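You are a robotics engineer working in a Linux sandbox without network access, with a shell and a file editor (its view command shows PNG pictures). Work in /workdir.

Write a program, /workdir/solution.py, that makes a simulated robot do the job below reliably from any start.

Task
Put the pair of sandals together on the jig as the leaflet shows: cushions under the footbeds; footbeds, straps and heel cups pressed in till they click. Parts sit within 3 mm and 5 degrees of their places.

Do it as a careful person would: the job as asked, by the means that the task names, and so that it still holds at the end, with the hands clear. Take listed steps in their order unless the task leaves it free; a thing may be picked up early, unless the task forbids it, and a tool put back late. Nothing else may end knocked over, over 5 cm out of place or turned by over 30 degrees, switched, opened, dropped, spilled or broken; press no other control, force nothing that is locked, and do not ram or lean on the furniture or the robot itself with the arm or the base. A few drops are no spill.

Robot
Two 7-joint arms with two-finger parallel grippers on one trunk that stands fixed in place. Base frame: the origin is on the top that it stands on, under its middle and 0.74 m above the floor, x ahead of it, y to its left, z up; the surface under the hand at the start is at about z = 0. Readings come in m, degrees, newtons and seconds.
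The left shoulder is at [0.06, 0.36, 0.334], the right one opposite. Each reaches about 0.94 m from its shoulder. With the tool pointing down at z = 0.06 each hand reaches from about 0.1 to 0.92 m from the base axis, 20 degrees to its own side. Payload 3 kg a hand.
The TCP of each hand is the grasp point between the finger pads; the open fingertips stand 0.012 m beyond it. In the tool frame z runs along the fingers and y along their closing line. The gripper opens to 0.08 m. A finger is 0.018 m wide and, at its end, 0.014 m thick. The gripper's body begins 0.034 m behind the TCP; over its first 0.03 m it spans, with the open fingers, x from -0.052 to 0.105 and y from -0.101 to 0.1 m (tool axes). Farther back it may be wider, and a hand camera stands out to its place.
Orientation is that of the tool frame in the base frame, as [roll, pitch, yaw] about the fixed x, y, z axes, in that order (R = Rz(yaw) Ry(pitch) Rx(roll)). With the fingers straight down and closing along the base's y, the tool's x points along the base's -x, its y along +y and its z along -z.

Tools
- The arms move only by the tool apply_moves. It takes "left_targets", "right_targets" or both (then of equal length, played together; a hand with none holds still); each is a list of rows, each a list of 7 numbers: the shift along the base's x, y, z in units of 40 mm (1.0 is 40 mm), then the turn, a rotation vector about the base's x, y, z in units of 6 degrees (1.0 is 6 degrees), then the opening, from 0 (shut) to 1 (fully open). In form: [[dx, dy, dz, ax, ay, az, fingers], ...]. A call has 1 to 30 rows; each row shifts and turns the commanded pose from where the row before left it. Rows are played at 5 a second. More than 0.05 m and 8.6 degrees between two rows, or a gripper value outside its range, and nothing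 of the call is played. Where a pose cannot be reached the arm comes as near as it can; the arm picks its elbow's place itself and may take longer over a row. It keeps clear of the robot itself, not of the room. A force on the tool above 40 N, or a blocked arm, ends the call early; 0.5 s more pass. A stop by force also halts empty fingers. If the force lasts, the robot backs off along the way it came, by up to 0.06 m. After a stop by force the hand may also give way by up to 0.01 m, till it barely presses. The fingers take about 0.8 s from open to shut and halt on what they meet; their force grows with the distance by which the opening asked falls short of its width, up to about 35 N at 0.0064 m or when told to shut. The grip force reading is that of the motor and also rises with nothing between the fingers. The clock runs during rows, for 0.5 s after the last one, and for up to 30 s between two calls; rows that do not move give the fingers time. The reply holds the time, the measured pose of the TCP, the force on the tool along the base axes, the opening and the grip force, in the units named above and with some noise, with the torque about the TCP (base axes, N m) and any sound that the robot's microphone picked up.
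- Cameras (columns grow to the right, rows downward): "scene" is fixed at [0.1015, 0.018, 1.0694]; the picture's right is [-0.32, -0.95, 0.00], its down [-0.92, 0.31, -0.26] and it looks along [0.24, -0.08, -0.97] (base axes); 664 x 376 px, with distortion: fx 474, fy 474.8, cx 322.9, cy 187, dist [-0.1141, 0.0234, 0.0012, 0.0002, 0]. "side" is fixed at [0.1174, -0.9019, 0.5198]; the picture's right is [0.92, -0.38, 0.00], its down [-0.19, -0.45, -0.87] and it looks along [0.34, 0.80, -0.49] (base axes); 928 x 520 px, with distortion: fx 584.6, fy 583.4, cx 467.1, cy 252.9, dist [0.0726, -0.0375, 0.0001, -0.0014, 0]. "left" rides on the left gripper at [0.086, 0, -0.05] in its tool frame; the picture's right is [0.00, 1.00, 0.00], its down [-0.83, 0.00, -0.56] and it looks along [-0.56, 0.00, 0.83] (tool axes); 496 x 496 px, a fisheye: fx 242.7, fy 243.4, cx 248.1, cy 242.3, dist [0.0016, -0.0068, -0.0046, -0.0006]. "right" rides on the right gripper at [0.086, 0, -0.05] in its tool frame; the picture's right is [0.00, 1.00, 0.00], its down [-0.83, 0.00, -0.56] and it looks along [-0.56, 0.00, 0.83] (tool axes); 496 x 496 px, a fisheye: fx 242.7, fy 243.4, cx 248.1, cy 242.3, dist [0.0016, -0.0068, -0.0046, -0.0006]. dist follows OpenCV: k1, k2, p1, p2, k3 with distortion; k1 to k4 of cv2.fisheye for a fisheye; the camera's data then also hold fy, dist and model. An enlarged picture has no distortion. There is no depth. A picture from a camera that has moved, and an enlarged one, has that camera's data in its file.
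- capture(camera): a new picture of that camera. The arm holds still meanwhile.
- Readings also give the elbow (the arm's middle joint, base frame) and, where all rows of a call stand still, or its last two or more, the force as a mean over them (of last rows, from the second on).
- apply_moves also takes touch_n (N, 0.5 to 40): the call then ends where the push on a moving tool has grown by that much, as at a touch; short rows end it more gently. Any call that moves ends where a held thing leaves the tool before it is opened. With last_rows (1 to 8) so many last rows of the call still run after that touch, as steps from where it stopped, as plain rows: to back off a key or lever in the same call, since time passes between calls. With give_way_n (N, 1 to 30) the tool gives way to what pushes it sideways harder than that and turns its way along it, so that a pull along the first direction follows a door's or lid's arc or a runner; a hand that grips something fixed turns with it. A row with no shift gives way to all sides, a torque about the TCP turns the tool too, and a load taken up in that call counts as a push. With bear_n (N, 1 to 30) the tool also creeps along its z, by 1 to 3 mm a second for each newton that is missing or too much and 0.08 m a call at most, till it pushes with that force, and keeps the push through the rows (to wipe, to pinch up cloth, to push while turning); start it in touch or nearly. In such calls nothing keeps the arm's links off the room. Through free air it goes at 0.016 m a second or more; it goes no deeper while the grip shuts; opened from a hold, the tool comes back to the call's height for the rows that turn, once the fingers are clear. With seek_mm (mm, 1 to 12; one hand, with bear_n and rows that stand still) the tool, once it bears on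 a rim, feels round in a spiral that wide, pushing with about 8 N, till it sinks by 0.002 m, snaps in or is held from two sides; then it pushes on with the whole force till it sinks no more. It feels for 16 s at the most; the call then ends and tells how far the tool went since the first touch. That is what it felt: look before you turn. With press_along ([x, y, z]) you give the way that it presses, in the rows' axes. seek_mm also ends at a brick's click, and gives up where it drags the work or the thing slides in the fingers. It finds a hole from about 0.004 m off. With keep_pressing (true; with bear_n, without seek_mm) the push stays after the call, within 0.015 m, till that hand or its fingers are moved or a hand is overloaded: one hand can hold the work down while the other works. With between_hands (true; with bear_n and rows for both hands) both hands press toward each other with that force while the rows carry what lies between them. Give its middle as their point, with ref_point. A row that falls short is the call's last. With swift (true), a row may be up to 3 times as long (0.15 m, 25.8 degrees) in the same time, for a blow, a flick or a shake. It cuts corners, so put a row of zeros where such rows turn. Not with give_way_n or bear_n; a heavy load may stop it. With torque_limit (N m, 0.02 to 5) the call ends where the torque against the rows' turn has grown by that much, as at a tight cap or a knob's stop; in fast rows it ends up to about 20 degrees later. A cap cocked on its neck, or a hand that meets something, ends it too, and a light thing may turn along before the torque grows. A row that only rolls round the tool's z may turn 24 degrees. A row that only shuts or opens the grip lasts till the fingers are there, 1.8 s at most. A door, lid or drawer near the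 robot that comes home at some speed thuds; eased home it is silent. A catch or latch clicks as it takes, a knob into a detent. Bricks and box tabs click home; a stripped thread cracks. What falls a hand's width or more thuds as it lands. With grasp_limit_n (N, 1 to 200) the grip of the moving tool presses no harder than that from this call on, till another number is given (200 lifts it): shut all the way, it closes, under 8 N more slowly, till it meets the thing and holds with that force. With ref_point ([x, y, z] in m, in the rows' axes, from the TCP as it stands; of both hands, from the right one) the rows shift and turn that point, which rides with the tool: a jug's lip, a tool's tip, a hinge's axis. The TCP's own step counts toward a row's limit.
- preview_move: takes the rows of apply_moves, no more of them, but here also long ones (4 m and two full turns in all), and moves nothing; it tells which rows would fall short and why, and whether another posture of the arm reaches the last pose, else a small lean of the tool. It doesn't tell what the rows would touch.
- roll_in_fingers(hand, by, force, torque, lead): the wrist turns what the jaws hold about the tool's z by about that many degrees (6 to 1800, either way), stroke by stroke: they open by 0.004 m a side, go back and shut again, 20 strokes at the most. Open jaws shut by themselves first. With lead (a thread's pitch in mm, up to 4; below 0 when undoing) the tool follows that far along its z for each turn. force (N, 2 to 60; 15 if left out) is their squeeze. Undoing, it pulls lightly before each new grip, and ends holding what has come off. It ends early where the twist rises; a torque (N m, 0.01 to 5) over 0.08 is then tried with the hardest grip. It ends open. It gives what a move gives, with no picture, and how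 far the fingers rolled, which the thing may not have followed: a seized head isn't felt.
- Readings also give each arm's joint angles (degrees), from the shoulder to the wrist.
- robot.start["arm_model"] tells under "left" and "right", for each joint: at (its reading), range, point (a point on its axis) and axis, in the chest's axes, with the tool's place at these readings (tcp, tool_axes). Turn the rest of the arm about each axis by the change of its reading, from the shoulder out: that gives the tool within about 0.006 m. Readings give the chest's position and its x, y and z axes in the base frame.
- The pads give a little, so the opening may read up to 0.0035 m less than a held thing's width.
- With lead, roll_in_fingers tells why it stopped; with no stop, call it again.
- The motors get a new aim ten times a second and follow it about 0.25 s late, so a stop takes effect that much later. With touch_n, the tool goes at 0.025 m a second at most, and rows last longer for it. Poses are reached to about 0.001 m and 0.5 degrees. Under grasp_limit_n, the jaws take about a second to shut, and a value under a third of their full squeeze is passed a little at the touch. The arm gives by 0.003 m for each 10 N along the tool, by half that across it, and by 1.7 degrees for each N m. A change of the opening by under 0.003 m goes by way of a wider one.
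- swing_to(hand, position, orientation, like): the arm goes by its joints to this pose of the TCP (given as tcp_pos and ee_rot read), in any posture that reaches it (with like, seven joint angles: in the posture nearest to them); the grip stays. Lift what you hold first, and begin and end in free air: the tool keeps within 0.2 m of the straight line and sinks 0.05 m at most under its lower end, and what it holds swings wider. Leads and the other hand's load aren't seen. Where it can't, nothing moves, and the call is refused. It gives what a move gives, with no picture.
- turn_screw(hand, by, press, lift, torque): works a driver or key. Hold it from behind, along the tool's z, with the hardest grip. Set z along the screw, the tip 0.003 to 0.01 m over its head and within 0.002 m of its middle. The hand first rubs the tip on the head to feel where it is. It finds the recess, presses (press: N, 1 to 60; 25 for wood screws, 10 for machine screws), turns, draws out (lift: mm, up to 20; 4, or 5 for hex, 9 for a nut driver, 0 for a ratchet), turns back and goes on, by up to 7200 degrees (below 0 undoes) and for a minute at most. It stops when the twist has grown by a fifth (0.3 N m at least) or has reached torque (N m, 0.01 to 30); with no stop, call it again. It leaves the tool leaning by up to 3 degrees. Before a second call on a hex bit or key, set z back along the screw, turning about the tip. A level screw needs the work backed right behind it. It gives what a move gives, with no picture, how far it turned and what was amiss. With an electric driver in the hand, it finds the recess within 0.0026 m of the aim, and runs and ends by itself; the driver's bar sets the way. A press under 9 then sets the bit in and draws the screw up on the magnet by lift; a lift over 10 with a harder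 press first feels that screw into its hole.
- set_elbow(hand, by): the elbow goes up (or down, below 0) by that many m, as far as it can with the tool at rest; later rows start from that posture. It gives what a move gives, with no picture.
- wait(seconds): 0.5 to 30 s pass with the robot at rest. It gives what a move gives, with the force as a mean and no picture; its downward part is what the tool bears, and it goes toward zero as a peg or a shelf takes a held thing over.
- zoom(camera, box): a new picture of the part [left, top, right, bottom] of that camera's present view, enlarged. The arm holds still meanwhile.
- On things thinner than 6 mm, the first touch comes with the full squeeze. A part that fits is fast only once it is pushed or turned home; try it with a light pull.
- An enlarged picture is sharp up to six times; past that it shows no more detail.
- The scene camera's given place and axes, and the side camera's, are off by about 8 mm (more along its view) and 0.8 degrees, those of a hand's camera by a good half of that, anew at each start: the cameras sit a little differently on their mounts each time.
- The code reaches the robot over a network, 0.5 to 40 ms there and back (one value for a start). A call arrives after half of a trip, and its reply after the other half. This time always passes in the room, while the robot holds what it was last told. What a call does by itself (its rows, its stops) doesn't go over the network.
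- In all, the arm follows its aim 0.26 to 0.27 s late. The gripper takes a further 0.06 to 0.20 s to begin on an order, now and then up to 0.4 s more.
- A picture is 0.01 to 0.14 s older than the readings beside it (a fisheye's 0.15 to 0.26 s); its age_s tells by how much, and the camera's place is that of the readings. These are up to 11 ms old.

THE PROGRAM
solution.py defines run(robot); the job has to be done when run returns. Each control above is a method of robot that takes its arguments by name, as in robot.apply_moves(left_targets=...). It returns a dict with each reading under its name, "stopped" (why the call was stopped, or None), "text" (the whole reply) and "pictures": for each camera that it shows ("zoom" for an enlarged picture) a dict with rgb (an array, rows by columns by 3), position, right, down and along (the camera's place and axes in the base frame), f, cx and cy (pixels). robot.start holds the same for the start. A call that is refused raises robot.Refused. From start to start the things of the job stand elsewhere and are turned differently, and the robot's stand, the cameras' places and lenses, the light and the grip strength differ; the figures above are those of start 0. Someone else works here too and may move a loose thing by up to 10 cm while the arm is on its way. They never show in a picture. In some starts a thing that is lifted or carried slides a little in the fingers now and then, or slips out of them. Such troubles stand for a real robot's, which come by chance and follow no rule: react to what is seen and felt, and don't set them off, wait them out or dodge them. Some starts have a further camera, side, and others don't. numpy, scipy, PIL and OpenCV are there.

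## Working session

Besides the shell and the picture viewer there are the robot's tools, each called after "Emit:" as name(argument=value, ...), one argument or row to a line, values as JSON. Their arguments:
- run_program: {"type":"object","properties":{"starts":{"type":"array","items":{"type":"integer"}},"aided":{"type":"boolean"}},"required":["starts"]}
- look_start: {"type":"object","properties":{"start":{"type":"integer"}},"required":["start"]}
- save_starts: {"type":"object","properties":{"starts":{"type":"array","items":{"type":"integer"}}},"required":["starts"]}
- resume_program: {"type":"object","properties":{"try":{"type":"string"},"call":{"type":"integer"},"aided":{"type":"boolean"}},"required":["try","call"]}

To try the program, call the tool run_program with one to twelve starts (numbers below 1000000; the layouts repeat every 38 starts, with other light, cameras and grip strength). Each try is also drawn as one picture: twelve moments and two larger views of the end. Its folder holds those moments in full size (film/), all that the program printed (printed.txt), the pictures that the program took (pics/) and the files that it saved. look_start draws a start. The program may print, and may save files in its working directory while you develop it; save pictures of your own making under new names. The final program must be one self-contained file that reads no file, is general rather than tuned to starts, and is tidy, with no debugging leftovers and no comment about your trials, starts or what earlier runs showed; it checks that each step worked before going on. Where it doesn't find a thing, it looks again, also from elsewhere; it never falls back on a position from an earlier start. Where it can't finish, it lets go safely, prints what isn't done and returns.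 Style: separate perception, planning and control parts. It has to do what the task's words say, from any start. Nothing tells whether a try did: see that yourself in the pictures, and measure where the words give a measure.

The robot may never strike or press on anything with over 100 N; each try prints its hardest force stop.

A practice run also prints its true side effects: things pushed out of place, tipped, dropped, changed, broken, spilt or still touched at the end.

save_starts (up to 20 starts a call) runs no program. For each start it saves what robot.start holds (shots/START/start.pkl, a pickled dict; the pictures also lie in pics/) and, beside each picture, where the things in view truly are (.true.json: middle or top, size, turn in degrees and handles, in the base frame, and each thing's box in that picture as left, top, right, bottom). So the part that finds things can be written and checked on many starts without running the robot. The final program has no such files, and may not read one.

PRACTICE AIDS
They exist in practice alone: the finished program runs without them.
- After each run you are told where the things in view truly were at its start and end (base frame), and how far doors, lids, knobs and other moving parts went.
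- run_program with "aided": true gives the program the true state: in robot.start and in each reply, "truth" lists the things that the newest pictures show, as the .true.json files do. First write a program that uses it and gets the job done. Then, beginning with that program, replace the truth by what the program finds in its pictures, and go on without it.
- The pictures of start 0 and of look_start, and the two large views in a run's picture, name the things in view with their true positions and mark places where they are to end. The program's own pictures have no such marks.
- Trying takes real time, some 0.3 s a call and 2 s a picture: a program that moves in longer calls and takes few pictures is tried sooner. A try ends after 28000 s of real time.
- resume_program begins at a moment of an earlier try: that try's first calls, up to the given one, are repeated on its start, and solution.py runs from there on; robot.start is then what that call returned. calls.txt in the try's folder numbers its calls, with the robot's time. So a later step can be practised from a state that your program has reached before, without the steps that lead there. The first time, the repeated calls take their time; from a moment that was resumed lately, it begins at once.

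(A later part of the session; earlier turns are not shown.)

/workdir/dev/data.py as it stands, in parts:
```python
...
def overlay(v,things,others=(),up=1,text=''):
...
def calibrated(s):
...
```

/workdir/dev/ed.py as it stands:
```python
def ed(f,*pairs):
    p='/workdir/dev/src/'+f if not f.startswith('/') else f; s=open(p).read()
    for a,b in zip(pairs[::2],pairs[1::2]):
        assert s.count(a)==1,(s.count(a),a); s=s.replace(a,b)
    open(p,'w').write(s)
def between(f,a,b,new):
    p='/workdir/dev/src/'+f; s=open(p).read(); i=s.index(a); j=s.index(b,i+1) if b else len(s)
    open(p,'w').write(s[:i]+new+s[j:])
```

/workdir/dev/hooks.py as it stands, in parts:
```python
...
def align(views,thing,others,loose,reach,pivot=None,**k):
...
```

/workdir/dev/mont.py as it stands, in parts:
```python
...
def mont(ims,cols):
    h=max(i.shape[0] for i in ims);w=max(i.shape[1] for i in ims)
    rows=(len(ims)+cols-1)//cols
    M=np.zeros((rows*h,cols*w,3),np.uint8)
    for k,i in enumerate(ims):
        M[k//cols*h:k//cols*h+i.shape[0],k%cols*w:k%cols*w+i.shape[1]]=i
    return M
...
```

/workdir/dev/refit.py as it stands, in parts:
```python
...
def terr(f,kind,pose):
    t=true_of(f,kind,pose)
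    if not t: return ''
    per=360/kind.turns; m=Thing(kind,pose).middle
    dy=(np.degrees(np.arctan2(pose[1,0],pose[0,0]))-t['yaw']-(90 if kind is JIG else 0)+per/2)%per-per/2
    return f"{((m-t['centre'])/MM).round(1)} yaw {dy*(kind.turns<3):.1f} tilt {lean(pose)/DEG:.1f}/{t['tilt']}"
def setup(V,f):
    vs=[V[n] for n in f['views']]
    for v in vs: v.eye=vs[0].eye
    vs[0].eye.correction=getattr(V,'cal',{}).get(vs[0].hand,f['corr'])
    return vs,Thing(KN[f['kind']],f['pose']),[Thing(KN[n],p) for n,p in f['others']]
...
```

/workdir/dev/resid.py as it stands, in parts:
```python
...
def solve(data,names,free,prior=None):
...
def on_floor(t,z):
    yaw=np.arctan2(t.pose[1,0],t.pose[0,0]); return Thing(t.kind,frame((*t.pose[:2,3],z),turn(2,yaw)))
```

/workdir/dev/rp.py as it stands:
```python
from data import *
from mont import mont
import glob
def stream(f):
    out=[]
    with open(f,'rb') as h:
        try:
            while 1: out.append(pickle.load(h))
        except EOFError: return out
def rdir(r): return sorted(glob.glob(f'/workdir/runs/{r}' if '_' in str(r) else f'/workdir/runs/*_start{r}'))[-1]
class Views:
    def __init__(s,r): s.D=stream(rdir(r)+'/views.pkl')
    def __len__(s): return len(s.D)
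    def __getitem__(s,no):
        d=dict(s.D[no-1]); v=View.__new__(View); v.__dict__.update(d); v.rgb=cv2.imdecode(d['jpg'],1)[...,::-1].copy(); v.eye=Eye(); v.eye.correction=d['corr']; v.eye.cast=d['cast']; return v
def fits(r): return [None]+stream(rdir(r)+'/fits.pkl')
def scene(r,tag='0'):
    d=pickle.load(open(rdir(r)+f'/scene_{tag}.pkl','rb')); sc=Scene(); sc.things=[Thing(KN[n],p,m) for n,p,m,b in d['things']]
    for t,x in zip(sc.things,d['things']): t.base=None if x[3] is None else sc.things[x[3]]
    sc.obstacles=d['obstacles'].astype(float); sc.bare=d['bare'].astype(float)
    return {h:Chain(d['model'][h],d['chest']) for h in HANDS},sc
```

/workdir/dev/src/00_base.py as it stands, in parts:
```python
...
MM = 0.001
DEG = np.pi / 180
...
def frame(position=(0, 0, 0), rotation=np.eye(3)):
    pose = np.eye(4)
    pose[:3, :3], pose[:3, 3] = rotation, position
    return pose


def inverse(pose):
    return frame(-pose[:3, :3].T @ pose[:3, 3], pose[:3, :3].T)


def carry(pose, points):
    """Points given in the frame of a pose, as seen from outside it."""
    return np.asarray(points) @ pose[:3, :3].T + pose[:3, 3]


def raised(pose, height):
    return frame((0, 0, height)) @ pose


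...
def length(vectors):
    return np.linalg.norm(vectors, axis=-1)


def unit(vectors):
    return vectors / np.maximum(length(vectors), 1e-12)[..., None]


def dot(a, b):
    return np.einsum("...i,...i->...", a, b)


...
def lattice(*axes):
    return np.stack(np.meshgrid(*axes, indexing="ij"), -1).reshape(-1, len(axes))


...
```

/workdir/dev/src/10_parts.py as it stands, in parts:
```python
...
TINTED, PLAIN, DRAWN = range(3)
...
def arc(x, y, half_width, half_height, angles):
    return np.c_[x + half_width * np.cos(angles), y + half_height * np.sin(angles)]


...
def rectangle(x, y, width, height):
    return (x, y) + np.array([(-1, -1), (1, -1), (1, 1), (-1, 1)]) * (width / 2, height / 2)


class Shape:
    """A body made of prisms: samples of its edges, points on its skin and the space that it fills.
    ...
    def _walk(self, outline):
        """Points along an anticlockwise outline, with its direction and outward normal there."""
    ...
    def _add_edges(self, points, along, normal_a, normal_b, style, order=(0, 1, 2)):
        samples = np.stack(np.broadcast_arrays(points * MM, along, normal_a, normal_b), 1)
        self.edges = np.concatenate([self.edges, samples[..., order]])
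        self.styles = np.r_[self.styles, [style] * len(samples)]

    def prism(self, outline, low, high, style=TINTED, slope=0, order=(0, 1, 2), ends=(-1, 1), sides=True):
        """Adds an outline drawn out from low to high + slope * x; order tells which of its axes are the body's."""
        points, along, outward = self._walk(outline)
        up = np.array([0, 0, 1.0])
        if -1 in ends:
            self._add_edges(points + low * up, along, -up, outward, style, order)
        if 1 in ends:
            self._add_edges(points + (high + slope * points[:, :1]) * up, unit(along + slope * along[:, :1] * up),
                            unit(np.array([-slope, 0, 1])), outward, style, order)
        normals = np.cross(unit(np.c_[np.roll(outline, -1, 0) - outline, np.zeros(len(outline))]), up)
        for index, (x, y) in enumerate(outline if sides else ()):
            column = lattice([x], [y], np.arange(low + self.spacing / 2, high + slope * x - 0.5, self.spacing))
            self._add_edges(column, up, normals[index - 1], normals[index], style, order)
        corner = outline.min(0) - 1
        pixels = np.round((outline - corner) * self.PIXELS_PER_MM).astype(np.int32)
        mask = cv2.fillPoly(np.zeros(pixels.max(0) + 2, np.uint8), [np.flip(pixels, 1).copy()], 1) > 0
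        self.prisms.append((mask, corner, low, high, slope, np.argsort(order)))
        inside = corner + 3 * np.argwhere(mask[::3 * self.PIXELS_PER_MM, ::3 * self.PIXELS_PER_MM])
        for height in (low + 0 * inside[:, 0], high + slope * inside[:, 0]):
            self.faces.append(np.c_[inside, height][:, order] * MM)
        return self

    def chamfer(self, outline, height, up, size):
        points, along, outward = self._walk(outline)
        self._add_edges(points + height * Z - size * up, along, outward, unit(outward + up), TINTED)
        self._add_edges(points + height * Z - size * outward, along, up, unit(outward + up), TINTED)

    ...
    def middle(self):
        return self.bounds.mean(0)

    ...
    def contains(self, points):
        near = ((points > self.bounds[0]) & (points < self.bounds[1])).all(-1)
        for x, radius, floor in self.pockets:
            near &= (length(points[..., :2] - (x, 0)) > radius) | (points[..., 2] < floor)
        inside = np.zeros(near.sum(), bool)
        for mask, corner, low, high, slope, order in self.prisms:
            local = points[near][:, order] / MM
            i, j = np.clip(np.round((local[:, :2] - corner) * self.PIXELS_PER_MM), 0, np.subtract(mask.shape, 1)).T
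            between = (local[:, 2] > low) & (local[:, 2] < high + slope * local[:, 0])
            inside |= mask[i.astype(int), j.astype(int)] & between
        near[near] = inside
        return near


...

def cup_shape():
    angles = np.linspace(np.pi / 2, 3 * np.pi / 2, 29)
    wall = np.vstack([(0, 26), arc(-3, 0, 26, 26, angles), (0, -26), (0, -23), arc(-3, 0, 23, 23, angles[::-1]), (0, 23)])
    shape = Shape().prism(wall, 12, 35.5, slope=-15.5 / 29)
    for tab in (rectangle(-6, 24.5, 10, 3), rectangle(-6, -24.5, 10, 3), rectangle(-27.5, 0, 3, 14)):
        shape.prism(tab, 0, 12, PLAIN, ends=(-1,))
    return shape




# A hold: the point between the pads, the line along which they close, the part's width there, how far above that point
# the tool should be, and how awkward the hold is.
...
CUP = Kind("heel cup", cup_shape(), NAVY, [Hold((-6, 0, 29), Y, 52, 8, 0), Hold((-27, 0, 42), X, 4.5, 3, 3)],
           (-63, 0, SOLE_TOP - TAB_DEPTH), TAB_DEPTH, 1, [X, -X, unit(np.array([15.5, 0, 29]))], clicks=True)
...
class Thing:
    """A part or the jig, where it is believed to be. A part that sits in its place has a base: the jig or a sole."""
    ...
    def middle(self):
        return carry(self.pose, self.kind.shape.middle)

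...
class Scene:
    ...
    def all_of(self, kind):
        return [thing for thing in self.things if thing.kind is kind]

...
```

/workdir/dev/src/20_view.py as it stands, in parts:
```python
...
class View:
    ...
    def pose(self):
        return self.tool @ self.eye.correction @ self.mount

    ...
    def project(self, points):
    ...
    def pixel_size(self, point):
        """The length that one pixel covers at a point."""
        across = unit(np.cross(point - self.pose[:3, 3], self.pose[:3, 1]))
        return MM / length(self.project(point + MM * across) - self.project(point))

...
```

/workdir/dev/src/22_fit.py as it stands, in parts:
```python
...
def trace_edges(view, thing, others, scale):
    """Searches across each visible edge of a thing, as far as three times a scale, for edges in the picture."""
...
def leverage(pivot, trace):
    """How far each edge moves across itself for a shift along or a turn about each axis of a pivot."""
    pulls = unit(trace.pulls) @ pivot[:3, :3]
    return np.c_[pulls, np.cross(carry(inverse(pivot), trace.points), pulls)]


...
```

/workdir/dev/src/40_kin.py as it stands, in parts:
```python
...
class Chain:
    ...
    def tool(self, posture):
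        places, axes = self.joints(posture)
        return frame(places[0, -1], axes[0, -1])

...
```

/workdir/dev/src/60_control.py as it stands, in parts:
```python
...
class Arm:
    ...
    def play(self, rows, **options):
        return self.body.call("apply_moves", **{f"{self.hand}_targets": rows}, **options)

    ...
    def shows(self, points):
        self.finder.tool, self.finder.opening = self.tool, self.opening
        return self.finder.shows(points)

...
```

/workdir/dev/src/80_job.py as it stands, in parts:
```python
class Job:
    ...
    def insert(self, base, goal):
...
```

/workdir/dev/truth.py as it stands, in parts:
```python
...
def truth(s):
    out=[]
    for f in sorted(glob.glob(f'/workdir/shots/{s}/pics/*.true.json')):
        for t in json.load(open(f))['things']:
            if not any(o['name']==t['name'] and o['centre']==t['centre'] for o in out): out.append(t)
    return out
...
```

View /workdir/pics/m1.png

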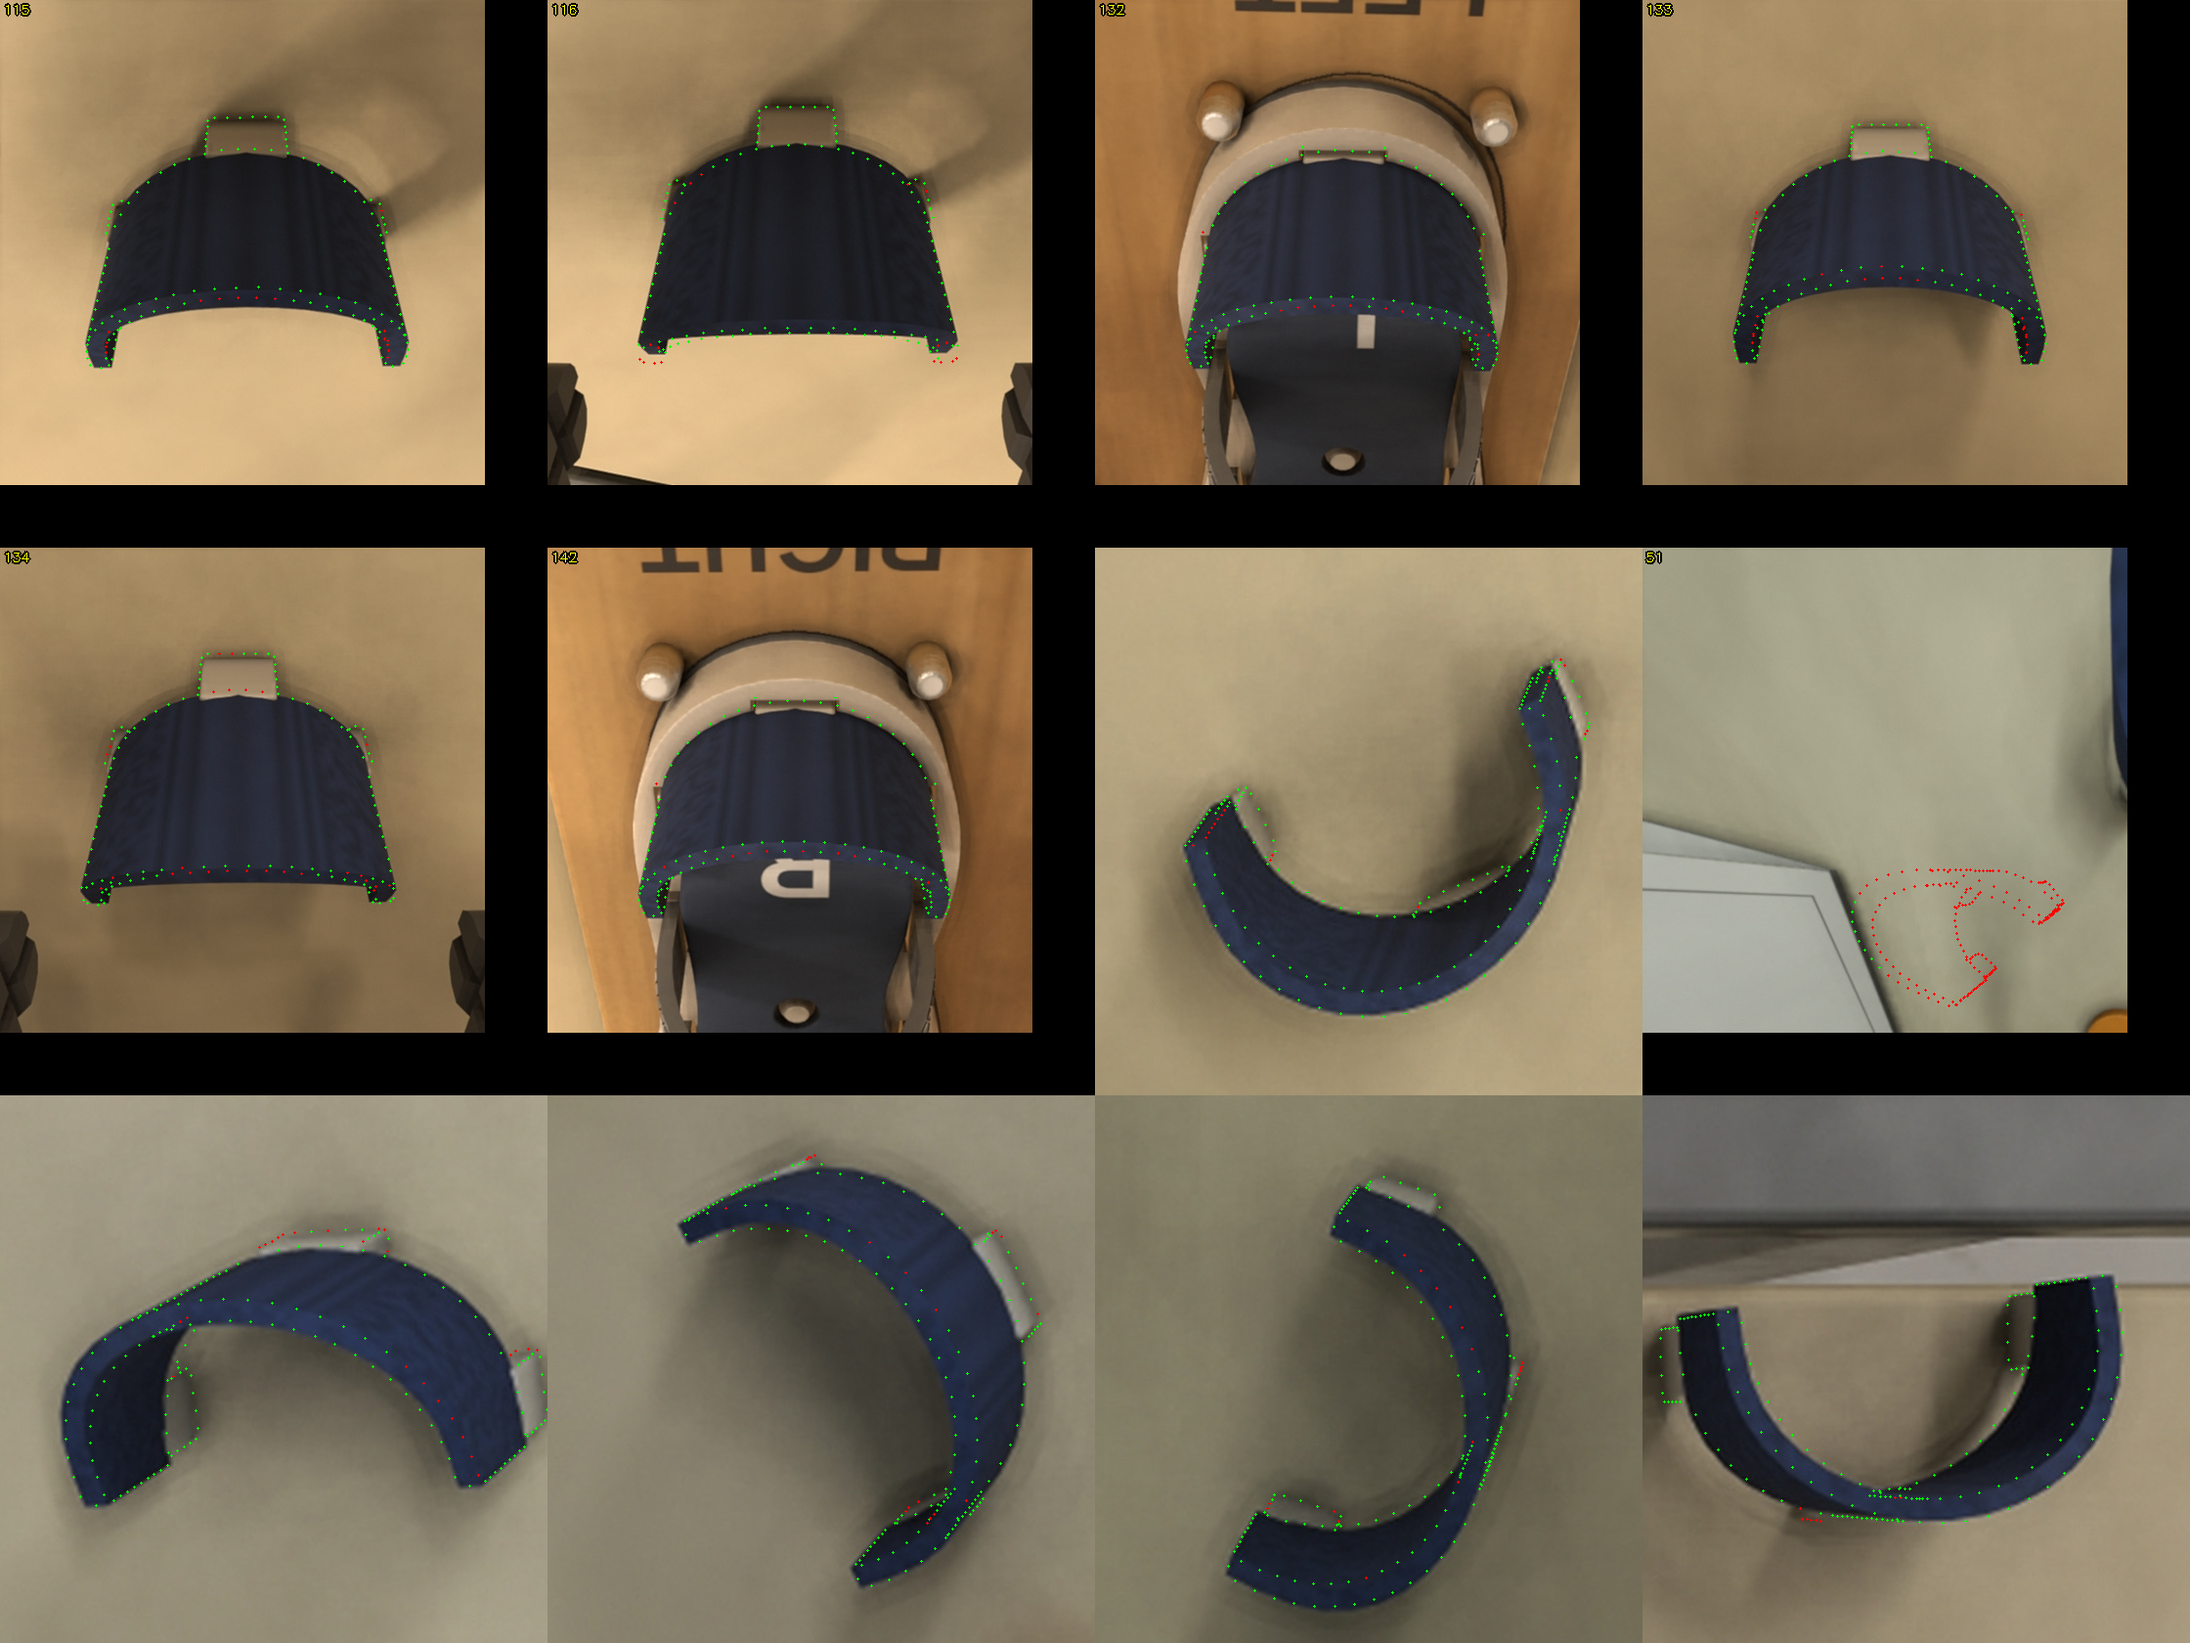

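```bash
cd /workdir/dev; cat > /tmp/c2.py <<'E'
import sys; sys.path.insert(0,'/workdir/dev')
from resid import *
groups=[]
for r in ['026_start12','026_start0','026_start1','026_start10','026_start14','023_start4','023_start3','023_start11']:
    V=Views(r); F=fits(r); ch,sc=scene(r)
    for t in sc.all_of(CUP):
        vs=[]
        for i,d in enumerate(V.D):
            if d['distortion'] is None and 100<d['time']<230:
                v=V[i+1]
                if v.shows(t.middle[None]).all() and length(v.project(t.middle)-v.size/2)<40 and v.pixel_size(t.middle)<.0004: vs.append(v)
        if vs: groups.append([vs[:2],t,[0,1,5]])
    if r=='026_start12':
        for a,b in((115,116),(133,134)): groups.append([[V[F[a]['views'][0]],V[F[b]['views'][0]]],on_floor(Thing(CUP,F[a]['out'][0]),0),[0,1,5]])
        for a in(117,135): groups.append([[V[F[a]['views'][0]]],Thing(CUP,F[a]['out'][0]),[0,1,2,3,4,5]])
for s in (5,11,16,25):
    V,eyes,T=calibrated(s)
    for t in T:
        if t.kind is CUP:
            vs=[v for v in V if v.shows(t.sparse_skin).mean()>.9 and v.pixel_size(t.middle)<.00075]
            if vs: groups.append([vs,t,[0,1,5]])
print([len(g[0]) for g in groups])
sh=CUP.shape; E0=sh.edges.copy(); p=E0[:,0]/MM; wall=sh.styles==TINTED
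rad=unit((p-[-3,0,0])*[1,1,0]); rad[p[:,0]>-3]*=[0,1,0]; R=dot(p-[-3,0,0],rad); c=-rad[:,0]
top=wall&(np.abs(p[:,2]-(35.5-15.5/29*p[:,0]))<.1); bot=wall&(np.abs(p[:,2]-12)<.1); outer=wall&(R>24.5); inner=wall&~outer
side=~wall&(p[:,0]>-15); back=~wall&~side; sy=np.sign(p[:,1:2])*Y
B={'outer':outer[:,None]*rad,'inner':inner[:,None]*rad,'wall_c2':(wall*c*c)[:,None]*rad,'wall_diag':(wall*4*c*c*(1-c*c))[:,None]*rad,'front':(wall&(p[:,0]>-.1))[:,None]*X,
'top0':(top*(1-c))[:,None]*Z,'top1':(top*c)[:,None]*Z,'topq':(top*4*c*(1-c))[:,None]*Z,'top_in':(top*inner*c)[:,None]*Z,'bot':bot[:,None]*Z,
'sx':side[:,None]*X,'sw':(side*(p[:,0]+6)/5)[:,None]*X,'sy':side[:,None]*sy,'bw':(back*p[:,1]/7)[:,None]*Y}
names=list(B); Bm=np.stack([B[n] for n in names],1); x=np.zeros(len(names))
for it,sc_ in enumerate((1.0,.8,.6,.5,.4,.4)):
    sh.edges=E0.copy(); sh.edges[:,0]+=MM*np.einsum('k,nki->ni',x,Bm); data=[]
    for g in groups:
        vs,t,free=g; m=align(vs,t,[],play(2,2,2,3,3,3)*np.isin(range(6),free),2*MM); t.pose=m.pose; L=[]
        for v in vs:
            tr=trace_edges(v,t,[],max(sc_*MM,1.3*v.pixel_size(t.middle)))
            idx=cKDTree(sh.edges[:,0]).query(carry(inverse(t.pose),tr.points))[1]
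            w=tr.strengths*np.exp(-.5*(tr.distances/(1.7*sc_*MM))**2); k=w.argmax(1); d=tr.distances[np.arange(len(k)),k]/MM; ok=w.max(1)>.35
            a=unit(tr.pulls)@t.pose[:3,:3]; Lv=leverage(frame(t.middle),tr)*[1,1,1,1000*DEG,1000*DEG,1000*DEG]
            L.append((Lv[ok],d[ok],np.c_[np.einsum('nki,ni->nk',Bm[idx],a),tr.swells][ok]))
        data.append(tuple(map(np.concatenate,zip(*L)))); g.append(m.edges); print(round(g.pop(),2),end=' ')
    print(); import io,contextlib
    if it<5:
        with contextlib.redirect_stdout(io.StringIO()): x+=solve(data,names+['swell'],[g[2] for g in groups])[:len(names)]
    else: x+=solve(data,names+['swell'],[g[2] for g in groups])[:len(names)]
print(dict(zip(names,x.round(2))))
print([ (t['name'],t.get('size')) for t in truth(0) if 'cup' in t['name']])
E
timeout 500 python /tmp/c2.py
```

```text
[1, 2, 2, 1, 1, 1, 1, 1, 1, 1, 1, 1, 2, 3, 2, 2, 2]
0.72 0.65 0.64 0.61 0.64 0.63 0.65 0.66 0.78 0.66 0.64 0.75 0.76 0.59 0.69 0.62 0.64 
0.7 0.67 0.68 0.84 0.81 0.63 0.69 0.67 0.79 0.67 0.68 0.75 0.77 0.54 0.69 0.64 0.67 
0.72 0.71 0.69 0.77 0.74 0.64 0.69 0.68 0.82 0.69 0.69 0.78 0.79 0.57 0.71 0.66 0.69 
0.74 0.72 0.74 0.78 0.8 0.65 0.7 0.69 0.83 0.7 0.73 0.79 0.8 0.59 0.72 0.67 0.7 
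0.75 0.74 0.75 0.8 0.79 0.65 0.71 0.69 0.83 0.7 0.73 0.79 0.8 0.59 0.72 0.67 0.7 
0.76 0.78 0.77 0.82 0.75 0.66 0.71 0.7 0.84 0.71 0.75 0.79 0.81 0.61 0.73 0.68 0.7 
outer -0.00±0.01 | inner 0.01±0.01 | wall_c2 0.01±0.02 | wall_diag -0.00±0.01 | front -0.02±0.03 | top0 -0.00±0.05 | top1 -0.09±0.05 | topq 0.05±0.05 | top_in 0.06±0.05 | bot -0.00±0.05 | sx -0.00±0.03 | sw -0.01±0.02 | sy -0.00±0.02 | bw -0.01±0.02 | swell -0.27±0.01 mad 0.148
{'outer': np.float64(0.25), 'inner': np.float64(-0.09), 'wall_c2': np.float64(-0.44), 'wall_diag': np.float64(0.84), 'front': np.float64(0.28), 'top0': np.float64(0.21), 'top1': np.float64(1.17), 'topq': np.float64(-0.06), 'top_in': np.float64(1.67), 'bot': np.float64(0.74), 'sx': np.float64(0.26), 'sw': np.float64(0.11), 'sy': np.float64(-0.39), 'bw': np.float64(0.1)}
[('heel cup', [0.029, 0.052, 0.051])]
```

```bash
cd /workdir/dev; cat > /tmp/p1.py <<'E'
from ed import *
between('10_parts.py','    def prism(self','    def chamfer','''    def prism(self, outline, low, high, style=TINTED, order=(0, 1, 2), ends=(-1, 1), sides=True):
        """Adds an outline drawn out from low to high, which may depend on the place; order names the body's axes."""
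        roof = high if callable(high) else lambda places: np.full(len(places), high)
        points, along, outward = self._walk(outline)
        if -1 in ends:
            self._add_edges(points + low * Z, along, -Z, outward, style, order)
        if 1 in ends:
            rising = unit(along + np.outer(roof(points + along) - roof(points), Z))
            self._add_edges(points + np.outer(roof(points), Z), rising, np.cross(outward, rising), outward, style, order)
        normals = np.cross(unit(np.c_[np.roll(outline, -1, 0) - outline, np.zeros(len(outline))]), Z)
        for index, (x, y, top) in enumerate(np.c_[outline, roof(outline)] if sides else ()):
            column = lattice([x], [y], np.arange(low + self.spacing / 2, top - 0.5, self.spacing))
            self._add_edges(column, Z, normals[index - 1], normals[index], style, order)
        corner = outline.min(0) - 1
        pixels = np.round((outline - corner) * self.PIXELS_PER_MM).astype(np.int32)
        mask = cv2.fillPoly(np.zeros(pixels.max(0) + 2, np.uint8), [np.flip(pixels, 1).copy()], 1) > 0
        self.prisms.append((mask, corner, low, roof, np.argsort(order)))
        inside = corner + 3 * np.argwhere(mask[::3 * self.PIXELS_PER_MM, ::3 * self.PIXELS_PER_MM])
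        for height in (np.full(len(inside), low), roof(inside)):
            self.faces.append(np.c_[inside, height][:, order] * MM)
        return self

''')
ed('10_parts.py','for mask, corner, low, high, slope, order in self.prisms','for mask, corner, low, roof, order in self.prisms','(local[:, 2] < high + slope * local[:, 0])','(local[:, 2] < roof(local))')
between('10_parts.py','def cup_shape','# A hold:','''def cup_rim(places):
    x, y = places[:, 0] + 6, places[:, 1]
    return 39 - 0.57 * x / np.where(x < 0, np.hypot(x / 21.5, y / 24.5), 1)


def cup_shape():
    angles = np.linspace(np.pi / 2, 3 * np.pi / 2, 29)
    outer, inner = arc(-6, 0, 23, 26, angles), arc(-6, 0, 20, 23, angles[::-1])
    shape = Shape().prism(np.vstack([(0, 26), outer, (0, -26), (0, -23), inner, (0, 23)]), 13, cup_rim)
    for tab in (rectangle(-6, 24.5, 10, 3), rectangle(-6, -24.5, 10, 3), rectangle(-27.5, 0, 3, 14)):
        shape.prism(tab, 0, 13, PLAIN, ends=(-1,))
    return shape


''')
s=open('/tmp/c2.py').read()
a=s.index('rad=unit'); b=s.index('side=~wall')
s=s[:a]+'''rad=unit((p-[-6,0,0])*[1/21.5**2,1/24.5**2,0]); rad[p[:,0]>-6]=unit(rad[p[:,0]>-6]*[0,1,0]); R=np.hypot(np.minimum(p[:,0]+6,0)/21.5,p[:,1]/24.5); c=-rad[:,0]
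top=wall&(np.abs(p[:,2]-cup_rim(p))<.1); bot=wall&(np.abs(p[:,2]-13)<.1); outer=wall&(R>1); inner=wall&~outer
'''+s[b:]
s=s.replace("'top0'","'topf':(top*np.maximum(p[:,0]+6,0)/6)[:,None]*Z,'top0'")
open('/tmp/c2.py','w').write(s)
E
PYTHONPATH=. python /tmp/p1.py; timeout 500 python /tmp/c2.py
```

```text
[1, 2, 2, 1, 1, 1, 1, 1, 1, 1, 1, 1, 2, 3, 2, 2, 2]
0.77 0.83 0.8 0.61 0.73 0.7 0.74 0.72 0.86 0.73 0.77 0.84 0.82 0.66 0.78 0.71 0.73 
0.68 0.64 0.68 0.76 0.76 0.64 0.68 0.66 0.78 0.67 0.67 0.74 0.76 0.53 0.67 0.64 0.67 
0.71 0.69 0.73 0.76 0.81 0.66 0.71 0.69 0.81 0.7 0.7 0.77 0.79 0.55 0.7 0.67 0.69 
0.75 0.77 0.77 0.83 0.8 0.69 0.73 0.71 0.84 0.73 0.74 0.79 0.81 0.59 0.73 0.69 0.71 
0.76 0.8 0.78 0.83 0.8 0.7 0.74 0.72 0.85 0.74 0.75 0.8 0.81 0.61 0.74 0.7 0.72 
0.76 0.81 0.8 0.83 0.8 0.71 0.74 0.72 0.85 0.74 0.77 0.8 0.81 0.61 0.74 0.71 0.72 
outer -0.01±0.01 | inner 0.01±0.01 | wall_c2 0.00±0.02 | wall_diag 0.00±0.01 | front -0.03±0.03 | topf 0.05±0.09 | top0 -0.07±0.07 | top1 -0.08±0.04 | topq 0.01±0.05 | top_in 0.00±0.04 | bot -0.03±0.04 | sx 0.01±0.03 | sw -0.03±0.02 | sy -0.01±0.02 | bw -0.01±0.02 | swell -0.20±0.01 mad 0.108
{'outer': np.float64(0.01), 'inner': np.float64(-0.17), 'wall_c2': np.float64(0.87), 'wall_diag': np.float64(0.38), 'front': np.float64(-0.82), 'topf': np.float64(0.97), 'top0': np.float64(-0.77), 'top1': np.float64(0.76), 'topq': np.float64(-0.33), 'top_in': np.float64(0.06), 'bot': np.float64(-0.34), 'sx': np.float64(-0.84), 'sw': np.float64(0.05), 'sy': np.float64(-0.47), 'bw': np.float64(0.16)}
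[('heel cup', [0.029, 0.052, 0.051])]
```

```bash
cd /workdir/dev; sed -i 's/(1.0,.8,.6,.5,.4,.4)/(.35,.3,.3,.3,.3,.3)/' /tmp/c2.py; timeout 500 python /tmp/c2.py | tail -4 | cut -c1-600; cat > /tmp/ml.py <<'E'
import sys; sys.path.insert(0,'/workdir/dev')
from refit import *
for r in sys.argv[1:]:
    V=Views(r); F=fits(r); inh=None
    for n,f in enumerate(F):
        if not f: continue
        if f['who']=='track' and inh is not None and f['kind']==kn: inh=None
        if f['who'].startswith('measure'):
            vs,t,o=setup(V,f); v=vs[0]; kn=f['kind']
            if inh is not None: t.pose=v.tool@inh
            pv=f['pivot']; M=[align(vs,t,o,play(0.4, 0.3, 0.4, 0.4, 1.5, 1), MM, pv)]; b=0
            for down, reach in MM * np.array([(0, 3), (0, 8), (5, 3)]):
                M.append(align(vs, Thing(t.kind, raised(t.pose, -down)), o, play(3, 0.5, 3, 1, 7, 2), reach, pv))
                if M[-1].edges>M[b].edges+.04: b=len(M)-1
            if 'cup' in kn or b or n%5==0: print(n,kn,np.array([m.edges for m in M]),b,err(inverse(pv)@M[b].pose@inverse(t.pose)@pv,np.eye(4)).round(1),terr(f,t.kind,M[b].pose))
            inh=inverse(v.tool)@M[b].pose
E
timeout 500 python /tmp/ml.py 026_start12 026_start1 026_start0
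```

```text
0.77 0.8 0.78 0.83 0.8 0.7 0.73 0.72 0.86 0.73 0.75 0.8 0.83 0.61 0.75 0.7 0.71 
outer 0.00±0.01 | inner -0.00±0.01 | wall_c2 0.00±0.02 | wall_diag 0.00±0.01 | front 0.00±0.03 | topf -0.03±0.09 | top0 -0.01±0.06 | top1 -0.02±0.04 | topq -0.00±0.04 | top_in -0.01±0.03 | bot -0.02±0.05 | sx 0.01±0.03 | sw 0.01±0.02 | sy 0.00±0.02 | bw 0.01±0.02 | swell -0.22±0.01 mad 0.099
{'outer': np.float64(-0.01), 'inner': np.float64(-0.21), 'wall_c2': np.float64(0.23), 'wall_diag': np.float64(0.23), 'front': np.float64(-0.12), 'topf': np.float64(0.62), 'top0': np.float64(-0.43), 'top1': np.float64(0.58), 'topq': np.float64(-0.3), 'top_in': np.float64(0.08), 'bot': np.float64(-0.79), 'sx': np.float64(-0.11), 'sw': np.float64(0.14), 'sy': np.float64(-0.38), 'bw': np.float64(0.12)}
[('heel cup', [0.029, 0.052, 0.051])]
5 left sole [0.87 0.88 0.88 0.51] 0 [-0.1  0.4  0.3  0.  -0.1  0.3] [-0.   0.2 -0.1] yaw -0.5 tilt 0.1/0
30 ball cushion [0.96 0.96 0.57 0.57] 0 [ 0.1  0.2  0.1  0.3 -0.3 -0. ] [ 0.1 -0.5 -0.3] yaw 0.0 tilt 0.2/1
40 heel cushion [0.93 0.93 0.93 0.71] 0 [0.2 0.1 0.1 0.  0.3 0. ] [ 0.2 -0.1 -0.1] yaw -0.0 tilt 0.3/0
45 ball cushion [0.94 0.94 0.94 0.6 ] 0 [-0.2  0.  -0.3 -0.6 -0.1 -0. ] [ 0.4  0.  -0.5] yaw 0.0 tilt 0.5/1
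70 toe strap [0.77 0.77 0.77 0.46] 0 [-0.1  0.3 -0.2 -0.2 -0.1 -0.1] [-0.2 -0.3  0.3] yaw -0.0 tilt 0.4/0
80 toe strap [0.83 0.72 0.72 0.83] 0 [ 0.2  0.2  0.2 -0.1 -0.1 -0. ] [-0.4  0.   0.2] yaw 0.0 tilt 0.3/1
85 instep strap [0.81 0.81 0.81 0.81] 0 [-0.3  0.4 -0.4  0.1  0.1 -0. ] [-0.1  0.8  0.1] yaw 0.3 tilt 0.2/0
110 ankle strap [0.82 0.82 0.82 0.82] 0 [-0.  -0.3 -0.1 -0.  -0.4  0.2] [-0.1 -0.3  0.5] yaw -0.1 tilt 0.4/0
117 heel cup [0.58 0.72 0.73 0.72] 1 [-1.  -0.   2.2 -0.6 -0.8  0.3] [ -28.4 -575.6   51.6] yaw -140.5 tilt 0.9/0
118 heel cup [0.73 0.75 0.74 0.74] 0 [ 0.2  0.1 -0.  -0.1  0.1 -0. ] [-242.3 -228.5  104.2] yaw -73.2 tilt 3.2/0
120 heel cup [0.69 0.73 0.73 0.72] 1 [-1.3 -0.2  4.   0.6  8.8  0.3] [-241.6 -228.6   41.8] yaw -73.1 tilt 6.7/0
122 heel cup [0.68 0.67 0.64 0.67] 0 [-0.3  0.2 -0.2 -0.2 -0.6 -0. ] [-239.6 -229.    44. ] yaw -72.9 tilt 1.2/0
124 heel cup [0.68 0.69 0.7  0.72] 3 [-0.4 -0.3  0.7 -0.9  0.6 -0.8] [-238.4 -228.6   43.1] yaw -72.1 tilt 2.7/0
126 heel cup [0.71 0.71 0.71 0.71] 0 [ 0.1  0.2  0.1 -0.2  0.5  0.1] [-238.8 -229.2   43.6] yaw -72.2 tilt 3.4/0
128 heel cup [0.73 0.72 0.71 0.72] 0 [-0.2 -0.2 -0.3 -0.  -0.2 -0.2] [-238.  -229.3   43.6] yaw -71.6 tilt 3.6/0
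130 heel cup [0.72 0.71 0.71 0.71] 0 [ 0.3 -0.2  0.   0.1  0.9  0.2] [-237.4 -229.3   43.5] yaw -71.7 tilt 3.9/0
135 heel cup [0.73 0.73 0.74 0.73] 0 [-0.5  0.   0.1 -0.1 -1.2  0.1] [-0.7 -0.5  1.1] yaw -0.4 tilt 1.2/0
136 heel cup [0.73 0.73 0.73 0.74] 0 [-0.2 -0.1  0.2 -0.1  0.  -0.3] [ 0.1 -0.1  0.2] yaw 0.1 tilt 1.6/1
138 heel cup [0.69 0.7  0.69 0.69] 0 [-0.3  0.1  0.   0.   0.2  0.1] [0.3 0.  0.6] yaw -0.0 tilt 1.5/1
140 heel cup [0.72 0.72 0.73 0.71] 0 [ 0.  -0.   0.3 -0.   0.1 -0. ] [-0.3 -0.  -0.2] yaw -0.3 tilt 5.2/4
5 left sole [0.84 0.84 0.84 0.57] 0 [-0.4 -0.5 -0.1 -0.2 -0.2  0.2] [-0.2  0.3  0.1] yaw 0.3 tilt 0.1/0
10 left sole [0.86 0.86 0.86 0.55] 0 [-0.1 -0.2 -0.4 -0.  -0.2 -0. ] [-0.4  0.3 -0.3] yaw 0.4 tilt 0.2/0
20 right sole [0.9  0.89 0.9  0.9 ] 0 [ 0.   0.2  0.2 -0.1  0.1 -0. ] [ 0.2 -0.2 -0.2] yaw 0.2 tilt 0.4/0
25 heel cushion [0.95 0.95 0.95 0.58] 0 [-0.4 -0.6 -0.6 -0.1  0.6  0. ] [0. 1. 1.] yaw -0.0 tilt 1.0/0
50 ball cushion [0.91 0.92 0.52 0.46] 0 [-0.1 -0.5 -0.2 -0.5 -0.1  0. ] [ 0.1  0.6 -0.1] yaw 0.0 tilt 0.5/1
60 left footbed [0.93 0.93 0.93 0.93] 0 [-0.1 -0.  -0.1  0.  -0.  -0. ] [-0.5  0.2  0.5] yaw 0.1 tilt 0.2/1
65 right footbed [0.94 0.94 0.94 0.94] 0 [-0.2  0.2 -0.1  0.   0.2  0.1] [-0.1 -0.3 -0.1] yaw 0.3 tilt 0.2/0
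90 instep strap [0.9  0.9  0.9  0.79] 0 [ 0.2 -0.2 -0.2  0.  -0.  -0.1] [ 0.  -0.7  0.1] yaw -0.5 tilt 0.0/0
100 instep strap [0.89 0.89 0.89 0.64] 0 [-0.1 -0.  -0.3  0.   0.2 -0.1] [0.8 0.3 0.3] yaw 0.1 tilt 0.3/0
105 ankle strap [0.85 0.85 0.85 0.85] 0 [-0.1  0.2 -0.3  0.4  0.4  0. ] [ 0.4 -0.4  0.5] yaw 0.2 tilt 0.5/0
5 left sole [0.74 0.75 0.75 0.49] 0 [-0.1  0.5 -0.2  0.   0.2  0.2] [0.1 0.6 0.2] yaw -0.7 tilt 0.1/0
30 ball cushion [0.94 0.94 0.94 0.36] 0 [-0.  -0.1 -0.1 -0.2  0.7  0. ] [-1.   0.4 -0.1] yaw 0.0 tilt 1.1/1
40 heel cushion [0.92 0.93 0.93 0.73] 0 [ 0.  -0.2 -0.3 -0.1  0.3 -0. ] [-0.3 -1.  -0.2] yaw -0.0 tilt 0.3/1
80 toe strap [0.73 0.73 0.58 0.63] 0 [ 0.2 -0.2 -0.3  0.1  0.1  0.1] [-0.6  0.1 -0.4] yaw 0.0 tilt 0.4/0
90 toe strap [0.8  0.8  0.8  0.47] 0 [ 0.   0.1 -0.1 -0.1 -0.  -0.1] [ 0.1 -0.2 -0.6] yaw 0.1 tilt 0.2/1
100 instep strap [0.87 0.87 0.87 0.66] 0 [-0.1 -0.1 -0.   0.   0.3 -0. ] [-0.4  0.8  0.6] yaw 0.3 tilt 0.4/0
110 instep strap [0.87 0.88 0.78 0.71] 0 [ 0.1  0.1 -0.2 -0.   0.1 -0. ] [-0.2  0.6  0.2] yaw -0.4 tilt 0.2/0
```

```bash
cd /workdir/dev; python - <<'E'
from ed import *
ed('10_parts.py','(0, 23)]), 13, cup_rim)','(0, 23)]), 12.2, cup_rim)','return 39 - 0.57 * x','return 38.9 - 0.59 * x','rectangle(-6, 24.5, 10, 3), rectangle(-6, -24.5, 10, 3)','rectangle(-6, 24.2, 10, 3), rectangle(-6, -24.2, 10, 3)')
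E
cat >> /tmp/ml.py <<'E'
            if n in (118,120,124,138): ims+= [overlay(v,[Thing(t.kind,M[k].pose)],o,text=f'{n} {k}') for k in (0,1)]
cv2.imwrite('/workdir/pics/m1.png',mont(ims,4))
E
sed -i 's/^for r in/ims=[]\nfor r in/' /tmp/ml.py; timeout 500 python /tmp/ml.py 026_start12 | grep cup
```

```text
117 heel cup [0.66 0.86 0.86 0.86] 1 [ 0.3 -0.   1.4 -0.5 -1.6  0.4] [ -28.8 -574.5   52.4] yaw -140.6 tilt 1.6/0
118 heel cup [0.79 0.8  0.8  0.8 ] 0 [ 0.   0.1  0.1 -0.   0.  -0. ] [-243.4 -228.5  104.9] yaw -73.3 tilt 4.0/0
120 heel cup [0.73 0.73 0.67 0.73] 0 [ 0.1 -0.2 -0.  -0.   0.3 -0.2] [-243.6 -228.6   45.2] yaw -72.6 tilt 2.7/0
122 heel cup [0.76 0.76 0.64 0.38] 0 [ 0.   0.2  0.  -0.2  0.2  0. ] [-242.3 -229.1   47.1] yaw -72.5 tilt 7.3/0
124 heel cup [0.76 0.76 0.61 0.39] 0 [ 0.1 -0.2  0.1  0.  -0.1 -0.2] [-241.5 -228.6   46.7] yaw -72.3 tilt 6.5/0
126 heel cup [0.75 0.75 0.65 0.41] 0 [-0.   0.2  0.  -0.2  0.2  0.1] [-241.7 -229.1   47.2] yaw -72.4 tilt 6.2/0
128 heel cup [0.75 0.76 0.58 0.39] 0 [-0.  -0.2 -0.1 -0.   0.3 -0.2] [-241.  -229.2   47.1] yaw -71.8 tilt 5.6/0
130 heel cup [0.76 0.75 0.62 0.39] 0 [ 0.1 -0.1  0.1 -0.1  0.7  0. ] [-240.1 -229.2   46.9] yaw -71.7 tilt 5.5/0
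135 heel cup [0.8  0.79 0.79 0.79] 0 [-0.1 -0.   0.1 -0.  -1.5  0.1] [-0.8 -0.9  1.2] yaw -0.4 tilt 1.5/0
136 heel cup [0.79 0.79 0.8  0.54] 0 [-0.1 -0.1  0.  -0.2 -0.1 -0.4] [-0.3 -0.1  0.4] yaw 0.1 tilt 2.1/1
138 heel cup [0.73 0.73 0.73 0.44] 0 [-0.1  0.1  0.1 -0.   0.4  0.1] [-0.3  0.   0.8] yaw -0.0 tilt 1.7/1
140 heel cup [0.76 0.75 0.57 0.76] 0 [ 0.  -0.1  0.2 -0.1 -0.2  0.1] [-1.  -0.   0.1] yaw -0.4 tilt 5.7/4
```

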